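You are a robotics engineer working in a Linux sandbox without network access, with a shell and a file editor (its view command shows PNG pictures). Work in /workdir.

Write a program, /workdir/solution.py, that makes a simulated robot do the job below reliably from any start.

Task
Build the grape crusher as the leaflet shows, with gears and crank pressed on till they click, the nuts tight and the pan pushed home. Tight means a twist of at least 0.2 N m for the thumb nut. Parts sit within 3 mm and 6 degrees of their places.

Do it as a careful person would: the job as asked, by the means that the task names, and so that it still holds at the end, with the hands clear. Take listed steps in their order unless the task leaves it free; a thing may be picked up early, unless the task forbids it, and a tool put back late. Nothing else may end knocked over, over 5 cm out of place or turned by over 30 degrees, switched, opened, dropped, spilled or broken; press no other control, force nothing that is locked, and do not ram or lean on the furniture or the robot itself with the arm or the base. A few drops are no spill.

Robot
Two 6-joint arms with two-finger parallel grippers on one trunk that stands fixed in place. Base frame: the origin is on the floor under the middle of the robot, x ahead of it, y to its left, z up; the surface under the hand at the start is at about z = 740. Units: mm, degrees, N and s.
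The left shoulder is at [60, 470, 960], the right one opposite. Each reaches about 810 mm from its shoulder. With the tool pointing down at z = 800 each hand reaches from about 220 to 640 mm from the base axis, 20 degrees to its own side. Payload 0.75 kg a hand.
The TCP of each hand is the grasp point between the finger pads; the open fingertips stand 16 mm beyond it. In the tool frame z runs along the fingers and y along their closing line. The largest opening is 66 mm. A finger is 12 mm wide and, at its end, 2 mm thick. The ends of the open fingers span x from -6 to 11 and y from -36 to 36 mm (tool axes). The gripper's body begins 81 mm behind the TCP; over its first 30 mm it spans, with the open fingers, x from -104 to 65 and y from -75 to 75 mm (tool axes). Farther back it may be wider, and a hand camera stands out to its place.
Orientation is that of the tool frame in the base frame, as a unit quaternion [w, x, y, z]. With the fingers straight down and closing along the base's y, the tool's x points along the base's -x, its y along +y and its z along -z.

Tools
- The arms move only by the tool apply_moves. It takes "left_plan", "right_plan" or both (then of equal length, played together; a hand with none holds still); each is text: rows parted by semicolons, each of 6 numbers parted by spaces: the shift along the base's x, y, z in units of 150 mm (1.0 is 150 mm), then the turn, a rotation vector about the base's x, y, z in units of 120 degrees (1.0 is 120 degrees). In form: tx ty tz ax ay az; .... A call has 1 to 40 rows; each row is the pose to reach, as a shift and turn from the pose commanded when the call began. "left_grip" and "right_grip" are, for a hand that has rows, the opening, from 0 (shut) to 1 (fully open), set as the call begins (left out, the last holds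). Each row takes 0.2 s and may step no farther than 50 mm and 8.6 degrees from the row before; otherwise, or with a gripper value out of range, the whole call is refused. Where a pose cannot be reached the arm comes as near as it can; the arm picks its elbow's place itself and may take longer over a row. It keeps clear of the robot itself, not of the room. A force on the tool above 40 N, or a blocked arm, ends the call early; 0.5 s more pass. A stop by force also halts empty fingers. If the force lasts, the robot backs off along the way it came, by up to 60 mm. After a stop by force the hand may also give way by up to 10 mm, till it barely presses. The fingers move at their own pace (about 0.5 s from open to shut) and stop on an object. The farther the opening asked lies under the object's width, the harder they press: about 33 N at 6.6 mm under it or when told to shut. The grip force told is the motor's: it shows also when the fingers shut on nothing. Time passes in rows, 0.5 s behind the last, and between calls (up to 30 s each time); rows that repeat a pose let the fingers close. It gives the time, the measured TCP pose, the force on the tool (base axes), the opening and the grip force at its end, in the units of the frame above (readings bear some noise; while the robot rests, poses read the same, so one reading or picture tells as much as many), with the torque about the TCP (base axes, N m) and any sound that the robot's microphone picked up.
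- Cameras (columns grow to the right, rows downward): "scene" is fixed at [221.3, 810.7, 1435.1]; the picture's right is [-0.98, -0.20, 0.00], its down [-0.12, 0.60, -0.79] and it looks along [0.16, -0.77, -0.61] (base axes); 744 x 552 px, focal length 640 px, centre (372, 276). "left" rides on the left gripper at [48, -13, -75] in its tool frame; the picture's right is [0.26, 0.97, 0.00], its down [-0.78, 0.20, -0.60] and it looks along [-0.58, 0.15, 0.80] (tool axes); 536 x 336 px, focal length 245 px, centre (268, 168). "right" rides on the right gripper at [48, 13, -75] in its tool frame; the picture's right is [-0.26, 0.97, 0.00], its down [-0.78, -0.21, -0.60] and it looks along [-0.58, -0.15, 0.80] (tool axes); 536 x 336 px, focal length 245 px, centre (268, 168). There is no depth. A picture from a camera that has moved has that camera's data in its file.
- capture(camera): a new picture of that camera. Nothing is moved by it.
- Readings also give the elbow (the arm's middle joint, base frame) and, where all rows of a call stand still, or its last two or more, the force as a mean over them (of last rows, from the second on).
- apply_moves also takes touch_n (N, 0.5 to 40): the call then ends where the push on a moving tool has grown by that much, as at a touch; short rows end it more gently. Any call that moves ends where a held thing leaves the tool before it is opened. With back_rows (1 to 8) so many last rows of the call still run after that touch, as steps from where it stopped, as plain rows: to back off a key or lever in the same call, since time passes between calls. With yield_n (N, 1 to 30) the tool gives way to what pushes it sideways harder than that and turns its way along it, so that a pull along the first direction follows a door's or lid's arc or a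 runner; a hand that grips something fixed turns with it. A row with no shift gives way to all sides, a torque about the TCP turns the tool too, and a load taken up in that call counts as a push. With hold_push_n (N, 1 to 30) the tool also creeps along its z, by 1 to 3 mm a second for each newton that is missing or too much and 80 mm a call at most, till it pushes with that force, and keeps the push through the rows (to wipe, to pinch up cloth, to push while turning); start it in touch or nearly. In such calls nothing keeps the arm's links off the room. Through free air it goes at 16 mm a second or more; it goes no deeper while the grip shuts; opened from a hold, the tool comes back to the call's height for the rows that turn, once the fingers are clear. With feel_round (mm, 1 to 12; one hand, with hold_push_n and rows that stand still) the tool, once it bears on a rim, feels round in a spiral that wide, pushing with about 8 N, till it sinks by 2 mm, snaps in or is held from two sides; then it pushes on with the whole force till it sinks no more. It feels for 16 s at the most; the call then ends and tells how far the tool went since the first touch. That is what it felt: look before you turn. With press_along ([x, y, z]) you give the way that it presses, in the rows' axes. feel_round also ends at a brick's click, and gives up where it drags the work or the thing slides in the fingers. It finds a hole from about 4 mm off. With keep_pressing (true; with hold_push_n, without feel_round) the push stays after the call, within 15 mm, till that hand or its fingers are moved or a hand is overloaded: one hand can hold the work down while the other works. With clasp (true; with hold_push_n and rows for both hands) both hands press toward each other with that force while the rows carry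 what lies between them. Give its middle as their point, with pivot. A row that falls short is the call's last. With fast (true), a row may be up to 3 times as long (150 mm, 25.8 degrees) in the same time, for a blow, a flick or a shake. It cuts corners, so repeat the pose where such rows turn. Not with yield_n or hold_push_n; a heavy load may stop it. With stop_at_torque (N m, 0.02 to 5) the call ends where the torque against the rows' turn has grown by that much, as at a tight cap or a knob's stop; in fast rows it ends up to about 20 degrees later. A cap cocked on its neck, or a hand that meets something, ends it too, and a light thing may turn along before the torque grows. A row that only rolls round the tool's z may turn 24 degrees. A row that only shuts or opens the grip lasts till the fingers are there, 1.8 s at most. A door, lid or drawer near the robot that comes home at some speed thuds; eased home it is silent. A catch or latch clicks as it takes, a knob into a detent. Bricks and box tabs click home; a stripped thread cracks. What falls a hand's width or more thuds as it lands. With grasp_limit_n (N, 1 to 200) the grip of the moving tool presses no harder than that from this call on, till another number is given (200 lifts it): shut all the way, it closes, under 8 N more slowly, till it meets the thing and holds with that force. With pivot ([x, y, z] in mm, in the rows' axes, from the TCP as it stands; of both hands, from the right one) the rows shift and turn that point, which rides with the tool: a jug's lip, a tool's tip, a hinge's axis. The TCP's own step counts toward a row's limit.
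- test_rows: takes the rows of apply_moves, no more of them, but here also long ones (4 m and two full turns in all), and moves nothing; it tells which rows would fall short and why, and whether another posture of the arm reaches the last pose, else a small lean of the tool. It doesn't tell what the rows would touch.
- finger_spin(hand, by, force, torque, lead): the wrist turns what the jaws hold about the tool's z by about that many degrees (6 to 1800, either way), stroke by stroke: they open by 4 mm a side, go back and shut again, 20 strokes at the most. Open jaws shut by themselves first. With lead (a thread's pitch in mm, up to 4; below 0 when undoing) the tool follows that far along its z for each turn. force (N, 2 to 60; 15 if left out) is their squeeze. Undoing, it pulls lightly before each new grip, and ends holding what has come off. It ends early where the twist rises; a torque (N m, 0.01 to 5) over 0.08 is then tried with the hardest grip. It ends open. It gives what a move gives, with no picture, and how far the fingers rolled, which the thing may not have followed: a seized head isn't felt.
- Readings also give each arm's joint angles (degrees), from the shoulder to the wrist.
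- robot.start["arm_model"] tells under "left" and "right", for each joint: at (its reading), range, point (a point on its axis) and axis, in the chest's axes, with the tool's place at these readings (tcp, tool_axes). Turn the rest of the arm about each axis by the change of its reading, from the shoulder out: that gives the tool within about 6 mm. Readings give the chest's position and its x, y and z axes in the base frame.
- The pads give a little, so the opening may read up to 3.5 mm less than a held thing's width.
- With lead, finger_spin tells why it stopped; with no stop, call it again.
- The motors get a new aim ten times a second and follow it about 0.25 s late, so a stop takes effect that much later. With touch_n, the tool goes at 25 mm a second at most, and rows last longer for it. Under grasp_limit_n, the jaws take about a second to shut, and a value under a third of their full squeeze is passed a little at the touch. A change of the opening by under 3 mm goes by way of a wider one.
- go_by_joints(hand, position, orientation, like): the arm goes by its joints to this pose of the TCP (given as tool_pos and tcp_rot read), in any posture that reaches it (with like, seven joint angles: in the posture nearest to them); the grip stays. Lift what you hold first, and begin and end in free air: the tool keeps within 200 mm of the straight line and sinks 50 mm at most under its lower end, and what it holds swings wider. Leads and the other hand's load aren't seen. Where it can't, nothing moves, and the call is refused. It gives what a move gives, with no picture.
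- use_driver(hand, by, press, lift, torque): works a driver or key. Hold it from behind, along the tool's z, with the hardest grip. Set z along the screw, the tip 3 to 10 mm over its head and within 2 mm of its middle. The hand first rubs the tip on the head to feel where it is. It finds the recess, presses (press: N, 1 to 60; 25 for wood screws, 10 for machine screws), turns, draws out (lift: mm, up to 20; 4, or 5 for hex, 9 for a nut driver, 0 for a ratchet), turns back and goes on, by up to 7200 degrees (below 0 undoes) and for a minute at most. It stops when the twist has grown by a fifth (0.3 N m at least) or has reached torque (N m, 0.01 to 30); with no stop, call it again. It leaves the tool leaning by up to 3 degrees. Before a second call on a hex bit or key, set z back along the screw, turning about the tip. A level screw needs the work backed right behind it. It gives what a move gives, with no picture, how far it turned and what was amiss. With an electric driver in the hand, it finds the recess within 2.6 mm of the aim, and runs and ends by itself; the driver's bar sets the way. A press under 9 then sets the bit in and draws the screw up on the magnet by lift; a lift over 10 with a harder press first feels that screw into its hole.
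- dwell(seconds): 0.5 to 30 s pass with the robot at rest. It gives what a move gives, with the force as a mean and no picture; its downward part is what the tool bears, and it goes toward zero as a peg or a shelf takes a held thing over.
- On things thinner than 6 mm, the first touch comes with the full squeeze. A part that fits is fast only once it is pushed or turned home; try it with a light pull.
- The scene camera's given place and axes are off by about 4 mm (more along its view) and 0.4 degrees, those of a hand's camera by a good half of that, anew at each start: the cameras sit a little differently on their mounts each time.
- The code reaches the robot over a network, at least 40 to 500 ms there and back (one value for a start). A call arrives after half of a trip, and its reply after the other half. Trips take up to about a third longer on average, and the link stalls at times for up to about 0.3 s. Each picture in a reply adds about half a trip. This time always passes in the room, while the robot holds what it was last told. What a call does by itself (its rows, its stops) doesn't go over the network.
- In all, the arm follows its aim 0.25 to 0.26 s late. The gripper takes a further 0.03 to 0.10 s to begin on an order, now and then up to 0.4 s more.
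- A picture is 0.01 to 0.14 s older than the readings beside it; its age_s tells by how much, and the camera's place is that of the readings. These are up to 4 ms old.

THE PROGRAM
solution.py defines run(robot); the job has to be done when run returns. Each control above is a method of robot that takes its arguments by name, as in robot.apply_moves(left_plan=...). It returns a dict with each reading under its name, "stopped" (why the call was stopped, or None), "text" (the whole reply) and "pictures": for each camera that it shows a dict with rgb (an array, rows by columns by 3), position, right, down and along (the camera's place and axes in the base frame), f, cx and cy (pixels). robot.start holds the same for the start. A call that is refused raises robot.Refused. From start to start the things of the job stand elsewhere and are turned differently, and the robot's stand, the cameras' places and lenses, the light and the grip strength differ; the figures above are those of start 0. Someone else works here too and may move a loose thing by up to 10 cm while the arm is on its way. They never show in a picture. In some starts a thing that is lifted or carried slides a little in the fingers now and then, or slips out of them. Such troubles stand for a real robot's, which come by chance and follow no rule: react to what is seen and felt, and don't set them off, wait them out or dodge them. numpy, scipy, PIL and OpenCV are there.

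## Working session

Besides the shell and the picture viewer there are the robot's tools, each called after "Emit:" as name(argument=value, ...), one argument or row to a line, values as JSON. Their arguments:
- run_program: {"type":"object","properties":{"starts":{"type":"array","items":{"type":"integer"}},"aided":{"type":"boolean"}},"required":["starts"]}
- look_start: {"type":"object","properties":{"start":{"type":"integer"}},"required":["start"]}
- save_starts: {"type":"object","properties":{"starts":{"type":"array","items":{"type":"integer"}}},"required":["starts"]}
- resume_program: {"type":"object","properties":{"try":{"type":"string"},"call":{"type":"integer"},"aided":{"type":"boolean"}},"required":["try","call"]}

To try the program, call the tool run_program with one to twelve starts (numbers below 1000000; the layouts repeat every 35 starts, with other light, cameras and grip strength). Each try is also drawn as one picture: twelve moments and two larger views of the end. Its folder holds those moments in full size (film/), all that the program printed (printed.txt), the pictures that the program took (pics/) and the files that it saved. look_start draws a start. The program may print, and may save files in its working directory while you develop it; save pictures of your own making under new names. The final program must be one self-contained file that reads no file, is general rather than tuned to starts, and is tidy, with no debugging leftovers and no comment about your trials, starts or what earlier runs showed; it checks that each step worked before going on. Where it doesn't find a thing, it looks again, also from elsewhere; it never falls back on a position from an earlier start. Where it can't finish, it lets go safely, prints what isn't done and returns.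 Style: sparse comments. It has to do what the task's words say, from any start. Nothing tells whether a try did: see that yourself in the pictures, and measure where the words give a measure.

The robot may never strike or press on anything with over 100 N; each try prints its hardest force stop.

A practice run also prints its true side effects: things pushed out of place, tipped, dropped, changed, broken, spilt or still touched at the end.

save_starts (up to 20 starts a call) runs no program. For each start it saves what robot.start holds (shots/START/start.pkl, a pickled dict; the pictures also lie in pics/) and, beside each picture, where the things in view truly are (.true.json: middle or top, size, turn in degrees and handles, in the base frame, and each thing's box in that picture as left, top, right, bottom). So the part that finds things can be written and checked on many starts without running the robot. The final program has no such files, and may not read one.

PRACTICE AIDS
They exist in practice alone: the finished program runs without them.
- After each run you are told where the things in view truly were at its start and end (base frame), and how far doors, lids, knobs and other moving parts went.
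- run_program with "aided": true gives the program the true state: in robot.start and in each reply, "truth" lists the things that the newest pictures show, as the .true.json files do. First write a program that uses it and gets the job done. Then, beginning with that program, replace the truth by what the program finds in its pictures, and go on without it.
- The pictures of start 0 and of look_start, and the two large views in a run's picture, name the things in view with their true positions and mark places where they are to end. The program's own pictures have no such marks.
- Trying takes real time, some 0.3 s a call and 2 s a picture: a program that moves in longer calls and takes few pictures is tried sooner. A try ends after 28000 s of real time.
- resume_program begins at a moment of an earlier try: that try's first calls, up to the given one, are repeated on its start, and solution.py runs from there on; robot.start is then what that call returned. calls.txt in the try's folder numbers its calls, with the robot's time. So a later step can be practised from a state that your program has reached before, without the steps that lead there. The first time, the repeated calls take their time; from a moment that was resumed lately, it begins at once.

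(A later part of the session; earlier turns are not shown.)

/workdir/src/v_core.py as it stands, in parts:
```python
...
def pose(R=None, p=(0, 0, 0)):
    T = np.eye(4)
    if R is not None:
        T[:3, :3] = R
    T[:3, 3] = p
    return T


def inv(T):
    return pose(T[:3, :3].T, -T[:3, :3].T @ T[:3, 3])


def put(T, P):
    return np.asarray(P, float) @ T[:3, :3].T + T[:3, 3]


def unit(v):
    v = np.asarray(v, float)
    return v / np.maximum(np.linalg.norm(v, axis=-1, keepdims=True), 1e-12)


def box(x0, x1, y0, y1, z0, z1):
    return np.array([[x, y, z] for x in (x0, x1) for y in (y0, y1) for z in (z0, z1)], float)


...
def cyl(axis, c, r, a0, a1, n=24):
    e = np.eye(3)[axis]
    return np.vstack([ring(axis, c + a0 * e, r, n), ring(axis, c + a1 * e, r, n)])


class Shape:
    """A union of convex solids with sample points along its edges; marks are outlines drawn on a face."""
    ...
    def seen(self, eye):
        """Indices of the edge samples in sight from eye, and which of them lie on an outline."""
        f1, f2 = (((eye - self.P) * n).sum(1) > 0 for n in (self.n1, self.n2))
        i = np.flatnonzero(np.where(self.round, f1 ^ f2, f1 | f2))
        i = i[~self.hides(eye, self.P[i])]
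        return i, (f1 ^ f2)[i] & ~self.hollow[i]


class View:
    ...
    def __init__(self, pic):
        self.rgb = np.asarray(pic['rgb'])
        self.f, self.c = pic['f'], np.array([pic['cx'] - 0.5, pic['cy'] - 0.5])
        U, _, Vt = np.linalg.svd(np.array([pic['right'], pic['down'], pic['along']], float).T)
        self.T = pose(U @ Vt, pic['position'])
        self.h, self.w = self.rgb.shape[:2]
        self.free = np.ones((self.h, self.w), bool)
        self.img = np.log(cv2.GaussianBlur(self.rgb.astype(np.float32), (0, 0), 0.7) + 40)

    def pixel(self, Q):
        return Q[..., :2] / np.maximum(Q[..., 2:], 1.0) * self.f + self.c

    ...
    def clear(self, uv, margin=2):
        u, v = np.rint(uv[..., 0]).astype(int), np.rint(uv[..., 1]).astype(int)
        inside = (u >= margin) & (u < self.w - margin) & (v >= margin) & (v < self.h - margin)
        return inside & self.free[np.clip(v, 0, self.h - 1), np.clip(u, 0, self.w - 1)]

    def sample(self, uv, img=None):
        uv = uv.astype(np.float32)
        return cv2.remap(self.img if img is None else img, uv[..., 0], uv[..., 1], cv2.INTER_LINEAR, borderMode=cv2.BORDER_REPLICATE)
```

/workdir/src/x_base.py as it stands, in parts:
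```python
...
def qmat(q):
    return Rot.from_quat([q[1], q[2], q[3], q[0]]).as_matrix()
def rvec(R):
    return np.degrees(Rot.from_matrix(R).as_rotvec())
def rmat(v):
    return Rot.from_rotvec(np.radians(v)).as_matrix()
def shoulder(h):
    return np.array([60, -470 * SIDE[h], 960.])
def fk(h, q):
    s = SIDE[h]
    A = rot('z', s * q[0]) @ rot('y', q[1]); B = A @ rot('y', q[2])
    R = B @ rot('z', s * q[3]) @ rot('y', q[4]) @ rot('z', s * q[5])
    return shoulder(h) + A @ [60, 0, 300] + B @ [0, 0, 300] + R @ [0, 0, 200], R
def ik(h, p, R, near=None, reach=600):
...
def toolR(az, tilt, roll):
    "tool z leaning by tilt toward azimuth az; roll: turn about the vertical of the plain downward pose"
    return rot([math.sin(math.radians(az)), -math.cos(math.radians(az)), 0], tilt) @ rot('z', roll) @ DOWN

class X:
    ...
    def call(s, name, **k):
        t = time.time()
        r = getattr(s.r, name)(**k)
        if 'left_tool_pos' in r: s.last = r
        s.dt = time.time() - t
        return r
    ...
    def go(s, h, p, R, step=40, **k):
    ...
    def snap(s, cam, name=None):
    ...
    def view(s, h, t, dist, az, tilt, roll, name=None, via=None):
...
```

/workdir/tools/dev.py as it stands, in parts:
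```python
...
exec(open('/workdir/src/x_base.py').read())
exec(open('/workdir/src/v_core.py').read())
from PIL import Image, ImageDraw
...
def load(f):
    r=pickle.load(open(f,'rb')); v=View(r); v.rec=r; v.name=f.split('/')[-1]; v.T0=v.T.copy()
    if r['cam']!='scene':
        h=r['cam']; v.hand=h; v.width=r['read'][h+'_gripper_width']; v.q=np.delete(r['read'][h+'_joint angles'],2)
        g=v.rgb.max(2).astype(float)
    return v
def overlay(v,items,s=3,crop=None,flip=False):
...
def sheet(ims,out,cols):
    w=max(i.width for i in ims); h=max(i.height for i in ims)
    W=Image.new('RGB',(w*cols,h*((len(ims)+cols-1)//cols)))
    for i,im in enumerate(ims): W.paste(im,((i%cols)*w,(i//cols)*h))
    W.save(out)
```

```bash
cd /workdir; python3 - <<'E'
s=open('src/v_core.py').read()
s=s.replace("self.img = np.log(cv2.GaussianBlur(self.rgb.astype(np.float32), (0, 0), 0.7) + 40)","self.img = cv2.GaussianBlur(self.rgb.astype(np.float32), (0, 0), 0.6)")
s+='''

def find_edges(view, uv, normal, reach, keep=3):
    """Along each normal, the offsets in pixels and the strengths of the strongest steps in colour."""
    s = np.arange(-reach - 1.5, reach + 1.6, 0.5)
    line = uv[:, None] + normal[:, None] * s[:, None]
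    side = normal[:, None, ::-1] * [1, -1]
    strip = sum(view.sample(line + side * k) for k in (-1.2, 0, 1.2)) / 3
    step = np.linalg.norm(strip[:, 3:] - strip[:, :-3], axis=2)
    step /= np.sqrt((strip[:, 3:] + strip[:, :-3]).mean(2) / 200 + 0.15)
    a, b, c = step[:, :-2], step[:, 1:-1], step[:, 2:]
    at = (s[2:-3] + 0.25) + 0.25 * (a - c) / np.minimum(a - 2 * b + c, -1e-6)
    peak = (b > a) & (b >= c) & view.clear(line[:, 2:-3])
    power = np.where(peak, b * b / (b * b + 14.0 ** 2) * (0.7 + 0.3 * np.minimum(b / 60, 1)), 0)
    best = np.argsort(-power, axis=1)[:, :keep]
    return np.clip(np.take_along_axis(at, best, 1), -99, 99), np.take_along_axis(power, best, 1)


def nearest_edge(error, power, sigma):
    """Each sample's likely edge offset, and how far to trust it."""
    like = power ** 2 * np.exp(-0.5 * (error / sigma) ** 2)
    total = like.sum(1)
    return (like * error).sum(1) / (total + 1e-12), total / (total + 0.08)
'''
open('src/v_core.py','w').write(s)
E
cat >> tools/dev.py <<'E'
def quickmask(vs):
    for h in ('left','right'):
        L=[v for v in vs if getattr(v,'hand',None)==h]
        if not L: continue
        f=f'/workdir/v/mask_{h}.npy'
        if not os.path.exists(f):
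            A=np.array([v.rgb for v in L]).astype(float)
            m=(np.percentile(A.max(3),85,axis=0)<110)
            np.save(f,m)
        m=np.load(f)
        m=cv2.dilate(cv2.morphologyEx(m.astype(np.uint8),cv2.MORPH_OPEN,np.ones((3,3))),np.ones((7,7)))>0
        for v in L: v.free=~m
def dimfit(build,P0,views,Ts,sched=(6,4,3,2,1.5,1,.8,.7),fixed=(),step=3,pw=.3,cw=(.05,.02),verbose=True):
    "build(p)->(solids,marks). Ts: object pose for each view (refined). returns p, Ts"
    ks=[k for k in P0 if k not in fixed]; p=dict(P0); Ts=[T.copy() for T in Ts]
    for sg in sched:
        so,mk=build(p); sh=Shape(so,step,mk); obs=[]
        for v,T in zip(views,Ts):
            C=inv(v.T)@T; i,o=sh.seen(inv(C)[:3,3])
            uv=v.pixel(put(C,sh.P[i])); tg=v.pixel(put(C,sh.P[i]+.1*sh.T[i]))-uv
            ok=v.clear(uv)&(np.linalg.norm(tg,axis=1)>.02); i,uv,tg=i[ok],uv[ok],unit(tg[ok])
            n=tg[:,::-1]*[1,-1]; at,pw_=find_edges(v,uv,n,max(3,round(2.5*sg)))
            e,w=nearest_edge(at,pw_,sg); obs.append((i,uv+n*e[:,None],n,np.sqrt(w)/sg))
        def pts(x):
            q=dict(p); q.update(zip(ks,x)); so,mk=build(q); V=np.vstack(list(so)+[m for m,_ in mk]); return V[sh.a]*(1-sh.t)+V[sh.b]*sh.t
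        x0=np.array([p[k] for k in ks],float); P=pts(x0); dP=[(pts(x0+.01*e)-P)/.01 for e in np.eye(len(ks))]
        N=len(ks)+6*len(views); H=np.zeros((N,N)); g=np.zeros(N); rs=[]
        for j,(v,T,(i,tu,n,w)) in enumerate(zip(views,Ts,obs)):
            C=inv(v.T)@T
            f=lambda P,C=C:((v.pixel(put(C,P))-tu)*n).sum(1)*w
            r=f(P[i]); J=np.zeros((len(i),N))
            for k in range(len(ks)): J[:,k]=(f(P[i]+.01*dP[k][i])-r)/.01
            for k in range(6):
                e=np.eye(6)[k]*.01; J[:,len(ks)+6*j+k]=(f(P[i],C@pose(rmat(e[:3]),e[3:]))-r)/.01
            H+=J.T@J; g+=J.T@r; rs.append(np.mean(w*sg))
        D=np.r_[np.full(len(ks),pw**2*(1 if sg<3.5 else 30)),np.tile(np.repeat(cw,3),len(views))]
        dx=-np.linalg.solve(H+np.diag(D),g)
        for k,d_ in zip(ks,dx): p[k]+=d_
        for j in range(len(views)):
            e=dx[len(ks)+6*j:][:6]; Ts[j]=Ts[j]@pose(rmat(e[:3]),e[3:])
    if verbose: print({k:round(float(v),2) for k,v in p.items()},np.array(rs))
    return p,Ts
def toolT(v): return pose(qmat(v.rec['read'][v.hand+'_tcp_rot']),v.rec['read'][v.hand+'_tool_pos'])
E
cat > tools/b2.py <<'E'
exec(open('/workdir/tools/dev.py').read())
import glob
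d='runs/006_start0/'
A=[load(f) for f in sorted(glob.glob(d+'*.pkl'))]; quickmask(A)
V=[v for v in A if v.name[0]=='f']
def prism(poly,axis,a0,a1):
    return np.array([np.insert(np.array(q,float),axis,a) for q in poly for a in (a0,a1)])
def build(p):
    W,X,Xi,H,sz,A_,B_,c,ch,oy,oz,bz=[p[k] for k in 'W X Xi H sz A B c ch oy oz bz'.split()]
    S=[box(p['bx0'],p['bx0']+158,-100,100,0,bz)]
    for s in (-1,1):
        for t in (-1,1):
            S.append(prism([(t*W,sz),(t*A_,sz),(t*A_,H-ch),(t*(A_+c),H),(t*W,H)],0,s*Xi,s*X))
            S.append(cyl(2,np.array([s*p['sx'],t*p['sy'],0]),p['sr'],H,142,16))
        S.append(prism([(-B_,sz),(B_,sz),(B_,H-ch),(B_-c,H),(c-B_,H),(-B_,H-ch)],0,s*Xi,s*X))
        S.append(box(-Xi,Xi,s*W,s*p['Wi'],bz,H))
        S.append(prism([(-X,s*W),(-X,s*(oy+p['oc'])),(-X+p['od'],s*oy),(-Xi,s*oy),(-Xi,s*W)],2,bz,oz))
        S.append(box(-Xi,Xi,s*oy,s*p['gy'],bz,p['gz']))
    S+=[box(Xi,X,-W,W,bz,sz),box(-X,-Xi,-W,W,oz,sz)]
    return S,[]
P0=dict(W=92,Wi=84,X=57,Xi=45.3,H=116.4,sx=51,sy=81.6,sr=3,A=31.5,B=11.2,c=1.8,ch=3,sz=88.3,oy=46,oc=2,od=3,gy=51,gz=52,oz=57,bz=8,bx0=-94.5)
F=pose(None,[480.5,-50,740])
Ts=[]
for v in V:
    Tt=toolT(v); E=rmat([3.5,1.6,-4]); Tn=pose(E@Tt[:3,:3],Tt[:3,3]); v.T=Tn@inv(Tt)@v.T0; Ts.append(F)
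p,Ts=dimfit(build,P0,V,Ts,sched=(12,10,8,8,6,6,5,4,4,3,3,2,2),fixed=list(P0),step=4)
p,Ts=dimfit(build,P0,V,Ts,sched=(3,2,2,1.5,1.5,1,1,.8,.8,.7,.7,.7))
sh=Shape(build(p)[0],3)
F=pose(None,[465-p['bx0']-79,-50,740])
for v,T in zip(V,Ts):
    cam=F@inv(T)@v.T; Tt=toolT(v); Tr=cam@inv(v.T0)@Tt
    print(v.name,v.q,'dp',Tr[:3,3]-Tt[:3,3],'rot base',rvec(Tr[:3,:3]@Tt[:3,:3].T),'rot tool',rvec(Tt[:3,:3].T@Tr[:3,:3]))
sheet([overlay(V[i],[(sh,Ts[i])],3,(100,0,420,280)) for i in (4,6,8,10)],'v/a.png',2)
E
time python3 tools/b2.py
```

```text
{'W': 92.0, 'Wi': 84.0, 'X': 57.0, 'Xi': 45.3, 'H': 116.4, 'sx': 51.0, 'sy': 81.6, 'sr': 3.0, 'A': 31.5, 'B': 11.2, 'c': 1.8, 'ch': 3.0, 'sz': 88.3, 'oy': 46.0, 'oc': 2.0, 'od': 3.0, 'gy': 51.0, 'gz': 52.0, 'oz': 57.0, 'bz': 8.0, 'bx0': -94.5} [0.92 0.93 0.93 0.94 0.91 0.91 0.95 0.94 0.9  0.95 0.94 0.92 0.75]
{'W': 92.58, 'Wi': 84.77, 'X': 56.21, 'Xi': 44.31, 'H': 115.63, 'sx': 50.31, 'sy': 80.62, 'sr': 2.23, 'A': 31.75, 'B': 10.55, 'c': 0.91, 'ch': 1.99, 'sz': 87.37, 'oy': 45.74, 'oc': 1.96, 'od': 2.95, 'gy': 51.36, 'gz': 57.14, 'oz': 57.53, 'bz': 8.97, 'bx0': -92.18} [0.88 0.9  0.9  0.91 0.88 0.88 0.92 0.93 0.87 0.91 0.91 0.88 0.56]
f00.pkl [52.6 26.4 73.7 -2.4 64.8 53.2] dp [-3.27  4.73  4.29] rot base [ 3.75  1.78 -3.35] rot tool [-3.02  1.06  4.27]
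f01.pkl [53.6 15.3 98.6 -7.9 36.1 59. ] dp [-1.83  1.69  4.87] rot base [ 3.96  1.99 -3.73] rot tool [-2.18  0.26  5.36]
f02.pkl [47.5 16.3 93.9  0.1 49.7  2.2] dp [-4.09  2.26  3.44] rot base [ 4.    1.55 -3.87] rot tool [-2.35 -1.81  4.96]
f03.pkl [ 40.3  17.6  91.3   3.8  52.  -51.9] dp [-3.31 -0.95  3.15] rot base [ 4.12  1.33 -3.86] rot tool [-0.18 -3.15  4.87]
f04.pkl [ 52.4  28.   74.7  -5.6  52.7 100.3] dp [0.82 2.75 5.6 ] rot base [ 3.82  2.04 -3.32] rot tool [-1.13  2.35  4.79]
f05.pkl [ 49.7  26.9  79.6  -5.9  41.5 143. ] dp [ 3.58 -1.52  6.21] rot base [ 4.04  2.32 -3.37] rot tool [0.63 2.19 5.28]
f06.pkl [  38.4   20.9   92.     8.7   30.5 -147.9] dp [ 3.71 -7.5   4.16] rot base [ 4.14  1.53 -3.96] rot tool [1.91 0.76 5.56]
f07.pkl [  36.6   16.5  103.5   16.6   22.9 -112. ] dp [ 2.41 -8.03  2.74] rot base [ 4.05  1.44 -4.41] rot tool [ 1.98 -0.32  5.82]
f08.pkl [48.9 27.4 81.9 -1.6 50.2 39.8] dp [-1.84  3.29  4.34] rot base [ 3.9   1.57 -3.82] rot tool [-2.82 -0.05  4.93]
f09.pkl [ 72.9  17.6 111.6 -48.5  38.   98.4] dp [-7.17 -0.12 -2.84] rot base [ 3.29  2.76 -3.57] rot tool [-0.95  1.63  5.26]
f10.pkl [ 59.   15.6 117.7 -27.6  19.4  52.5] dp [-4.64  0.28  1.16] rot base [ 3.8   1.82 -4.14] rot tool [-1.57 -0.86  5.62]
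f11.pkl [52.  26.5 86.7 -3.3 46.6 43.8] dp [-2.23  3.66  3.58] rot base [ 3.77  1.69 -4.01] rot tool [-2.66  0.07  5.11]
f12.pkl [44.1 32.  80.4  1.3 37.3 33.1] dp [-8.56  0.59  5.16] rot base [ 4.18  0.46 -3.58] rot tool [-2.35 -1.59  4.74]
real	0m6.377s
user	0m9.387s
sys	0m0.516s
```

View /workdir/v/a.png

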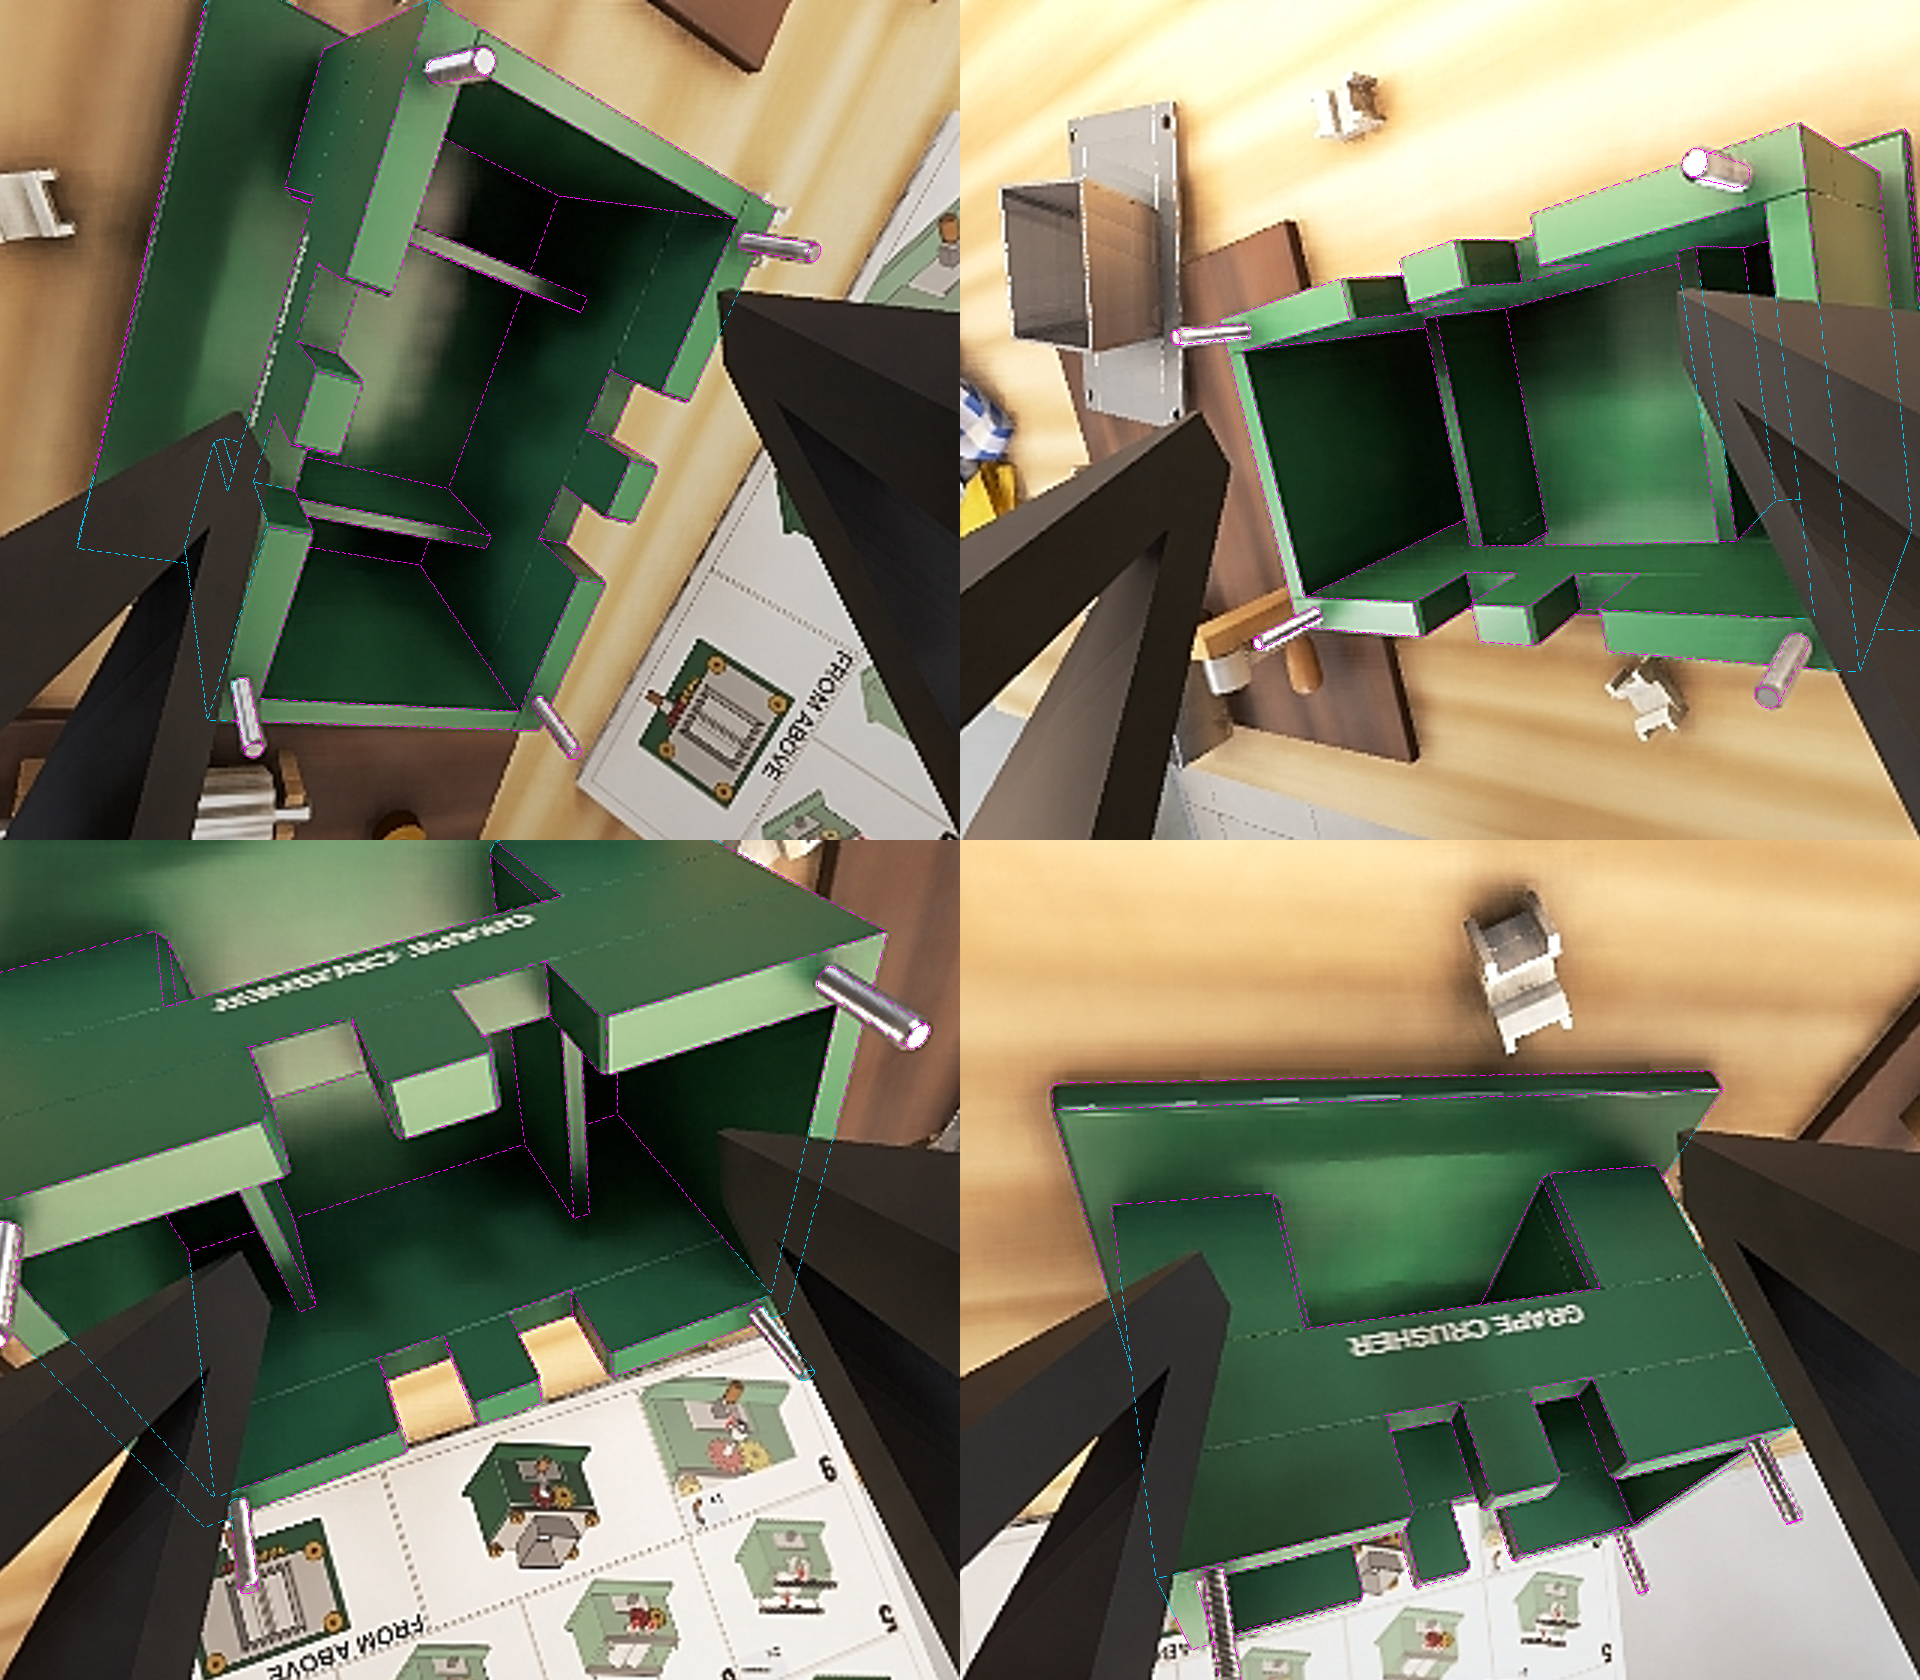

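```bash
cd /workdir; cat > tools/b3.py <<'E'
src=open('/workdir/tools/b2.py').read().split("P0=dict")[0]; exec(src)
P0=dict(W=92,Wi=84,X=56,Xi=44,H=115,sx=50,sy=80,sr=2.6,A=31.5,B=10.5,c=1.2,ch=2.5,sz=87,oy=45.5,oc=2,od=3,gy=51,gz=57,oz=57,bz=9,bx0=-92)
F=pose(None,[478,-50,740])
Ts=[]
for v in V:
    Tt=toolT(v); E=rmat([3.9,1.7,-3.8]); Tn=pose(E@Tt[:3,:3],Tt[:3,3]+[-3,0,3]); v.T=Tn@inv(Tt)@v.T0; Ts.append(F)
p,Ts=dimfit(build,P0,V,Ts,sched=(12,10,8,8,6,6,5,4,4,3,3,2,2,1.5,1,1,.7,.7),fixed=list(P0),step=4)
cams=[F@inv(T)@v.T for v,T in zip(V,Ts)][:12]; V=V[:12]
pickle.dump([(v.name,c) for v,c in zip(V,cams)],open('v/cams.pkl','wb'))
def res(x,mode):
    r=[]
    for v,c in zip(V,cams):
        Tt=toolT(v); q=ik('right',Tt[:3,3],Tt[:3,:3],near=v.q,reach=605.9)
        p_,R_=fk('right',q+x[:6]); T=pose(rmat(x[15:18]),x[6:9])@pose(R_,p_-shoulder('right')); T[:3,3]+=shoulder('right')
        M=inv(Tt)@v.T0@pose(rmat(x[9:12]),x[12:15])
        e=inv(c)@T@M; tcp=inv(M)[:3,3]
        r+=list(rvec(e[:3,:3])*3)+list(put(e,tcp)-tcp)
    return np.r_[r,x[:6]*.05,x[6:9]*mode[0],x[9:12]*1,x[12:15]*.1,x[15:18]*mode[1]]
for mode in ((.005,50),(50,50),(.005,.01)):
    s=least_squares(res,np.zeros(18),args=(mode,)); print(s.x.reshape(-1,3).tolist() and s.x); r=res(s.x,mode)[:72].reshape(-1,6); print(r.std(0)/[3,3,3,1,1,1])
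E
time python3 tools/b3.py
```

```text
{'W': 92.0, 'Wi': 84.0, 'X': 56.0, 'Xi': 44.0, 'H': 115.0, 'sx': 50.0, 'sy': 80.0, 'sr': 2.6, 'A': 31.5, 'B': 10.5, 'c': 1.2, 'ch': 2.5, 'sz': 87.0, 'oy': 45.5, 'oc': 2.0, 'od': 3.0, 'gy': 51.0, 'gz': 57.0, 'oz': 57.0, 'bz': 9.0, 'bx0': -92.0} [0.87 0.9  0.89 0.91 0.88 0.89 0.92 0.92 0.86 0.9  0.9  0.88 0.79]
[-0.67 -0.1  -0.07  3.21 -1.48  2.23 -1.62 -4.5  -2.78 -0.16  0.05  0.02  3.38 -0.46 -2.63  0.    0.   -0.  ]
[0.14 0.11 0.07 0.32 0.43 0.29]
[-0.87 -0.75  1.27  3.29 -2.08  2.   -0.   -0.   -0.   -0.26  0.08  0.05  3.04 -1.34 -1.87  0.    0.   -0.  ]
[0.24 0.11 0.08 0.62 0.68 0.35]
[-0.03  0.27  0.01  3.17 -1.54  2.13 -2.31 -3.63 -2.56 -0.14  0.04  0.01  3.22 -0.5  -2.56  0.37 -0.19 -0.75]
[0.13 0.11 0.05 0.33 0.45 0.27]
real	0m4.643s
user	0m6.889s
sys	0m0.298s
```

```bash
cd /workdir; cat > src/e1.py <<'E'

def run(robot):
    x = X(robot); L = []
    def rec(tag):
        L.append((tag, x.cmd['right'], x.pose('right'), x.last['right_force'], x.last['time']))
    h = 'right'
    p = np.array([450, -150, 960.]); R = toolR(45, 15, 0)
    x.go(h, p, R); rec('go')
    x.call('dwell', seconds=1); rec('dwell')
    x.call('dwell', seconds=2); rec('dwell')
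    for ax in (2, 0):
        for d in [3, 6, 9, 12, 9, 6, 3, 0, -3, -6, -9, -6, -3, 0]:
            x.line(h, p + np.eye(3)[ax] * d, R, hold=0); rec('s%d' % ax)
        x.call('dwell', seconds=1); rec('dwell')
    for g in (0.75, 0.5, 0.25, 0.0, 1.0):
        x.line(h, p, R, right_grip=g, hold=3); x.snap(h, 'g%03d' % (g * 100))
    pickle.dump(L, open('log.pkl', 'wb'))
E
cat src/x_base.py src/e1.py > solution.py
```

```text
(no output)
```

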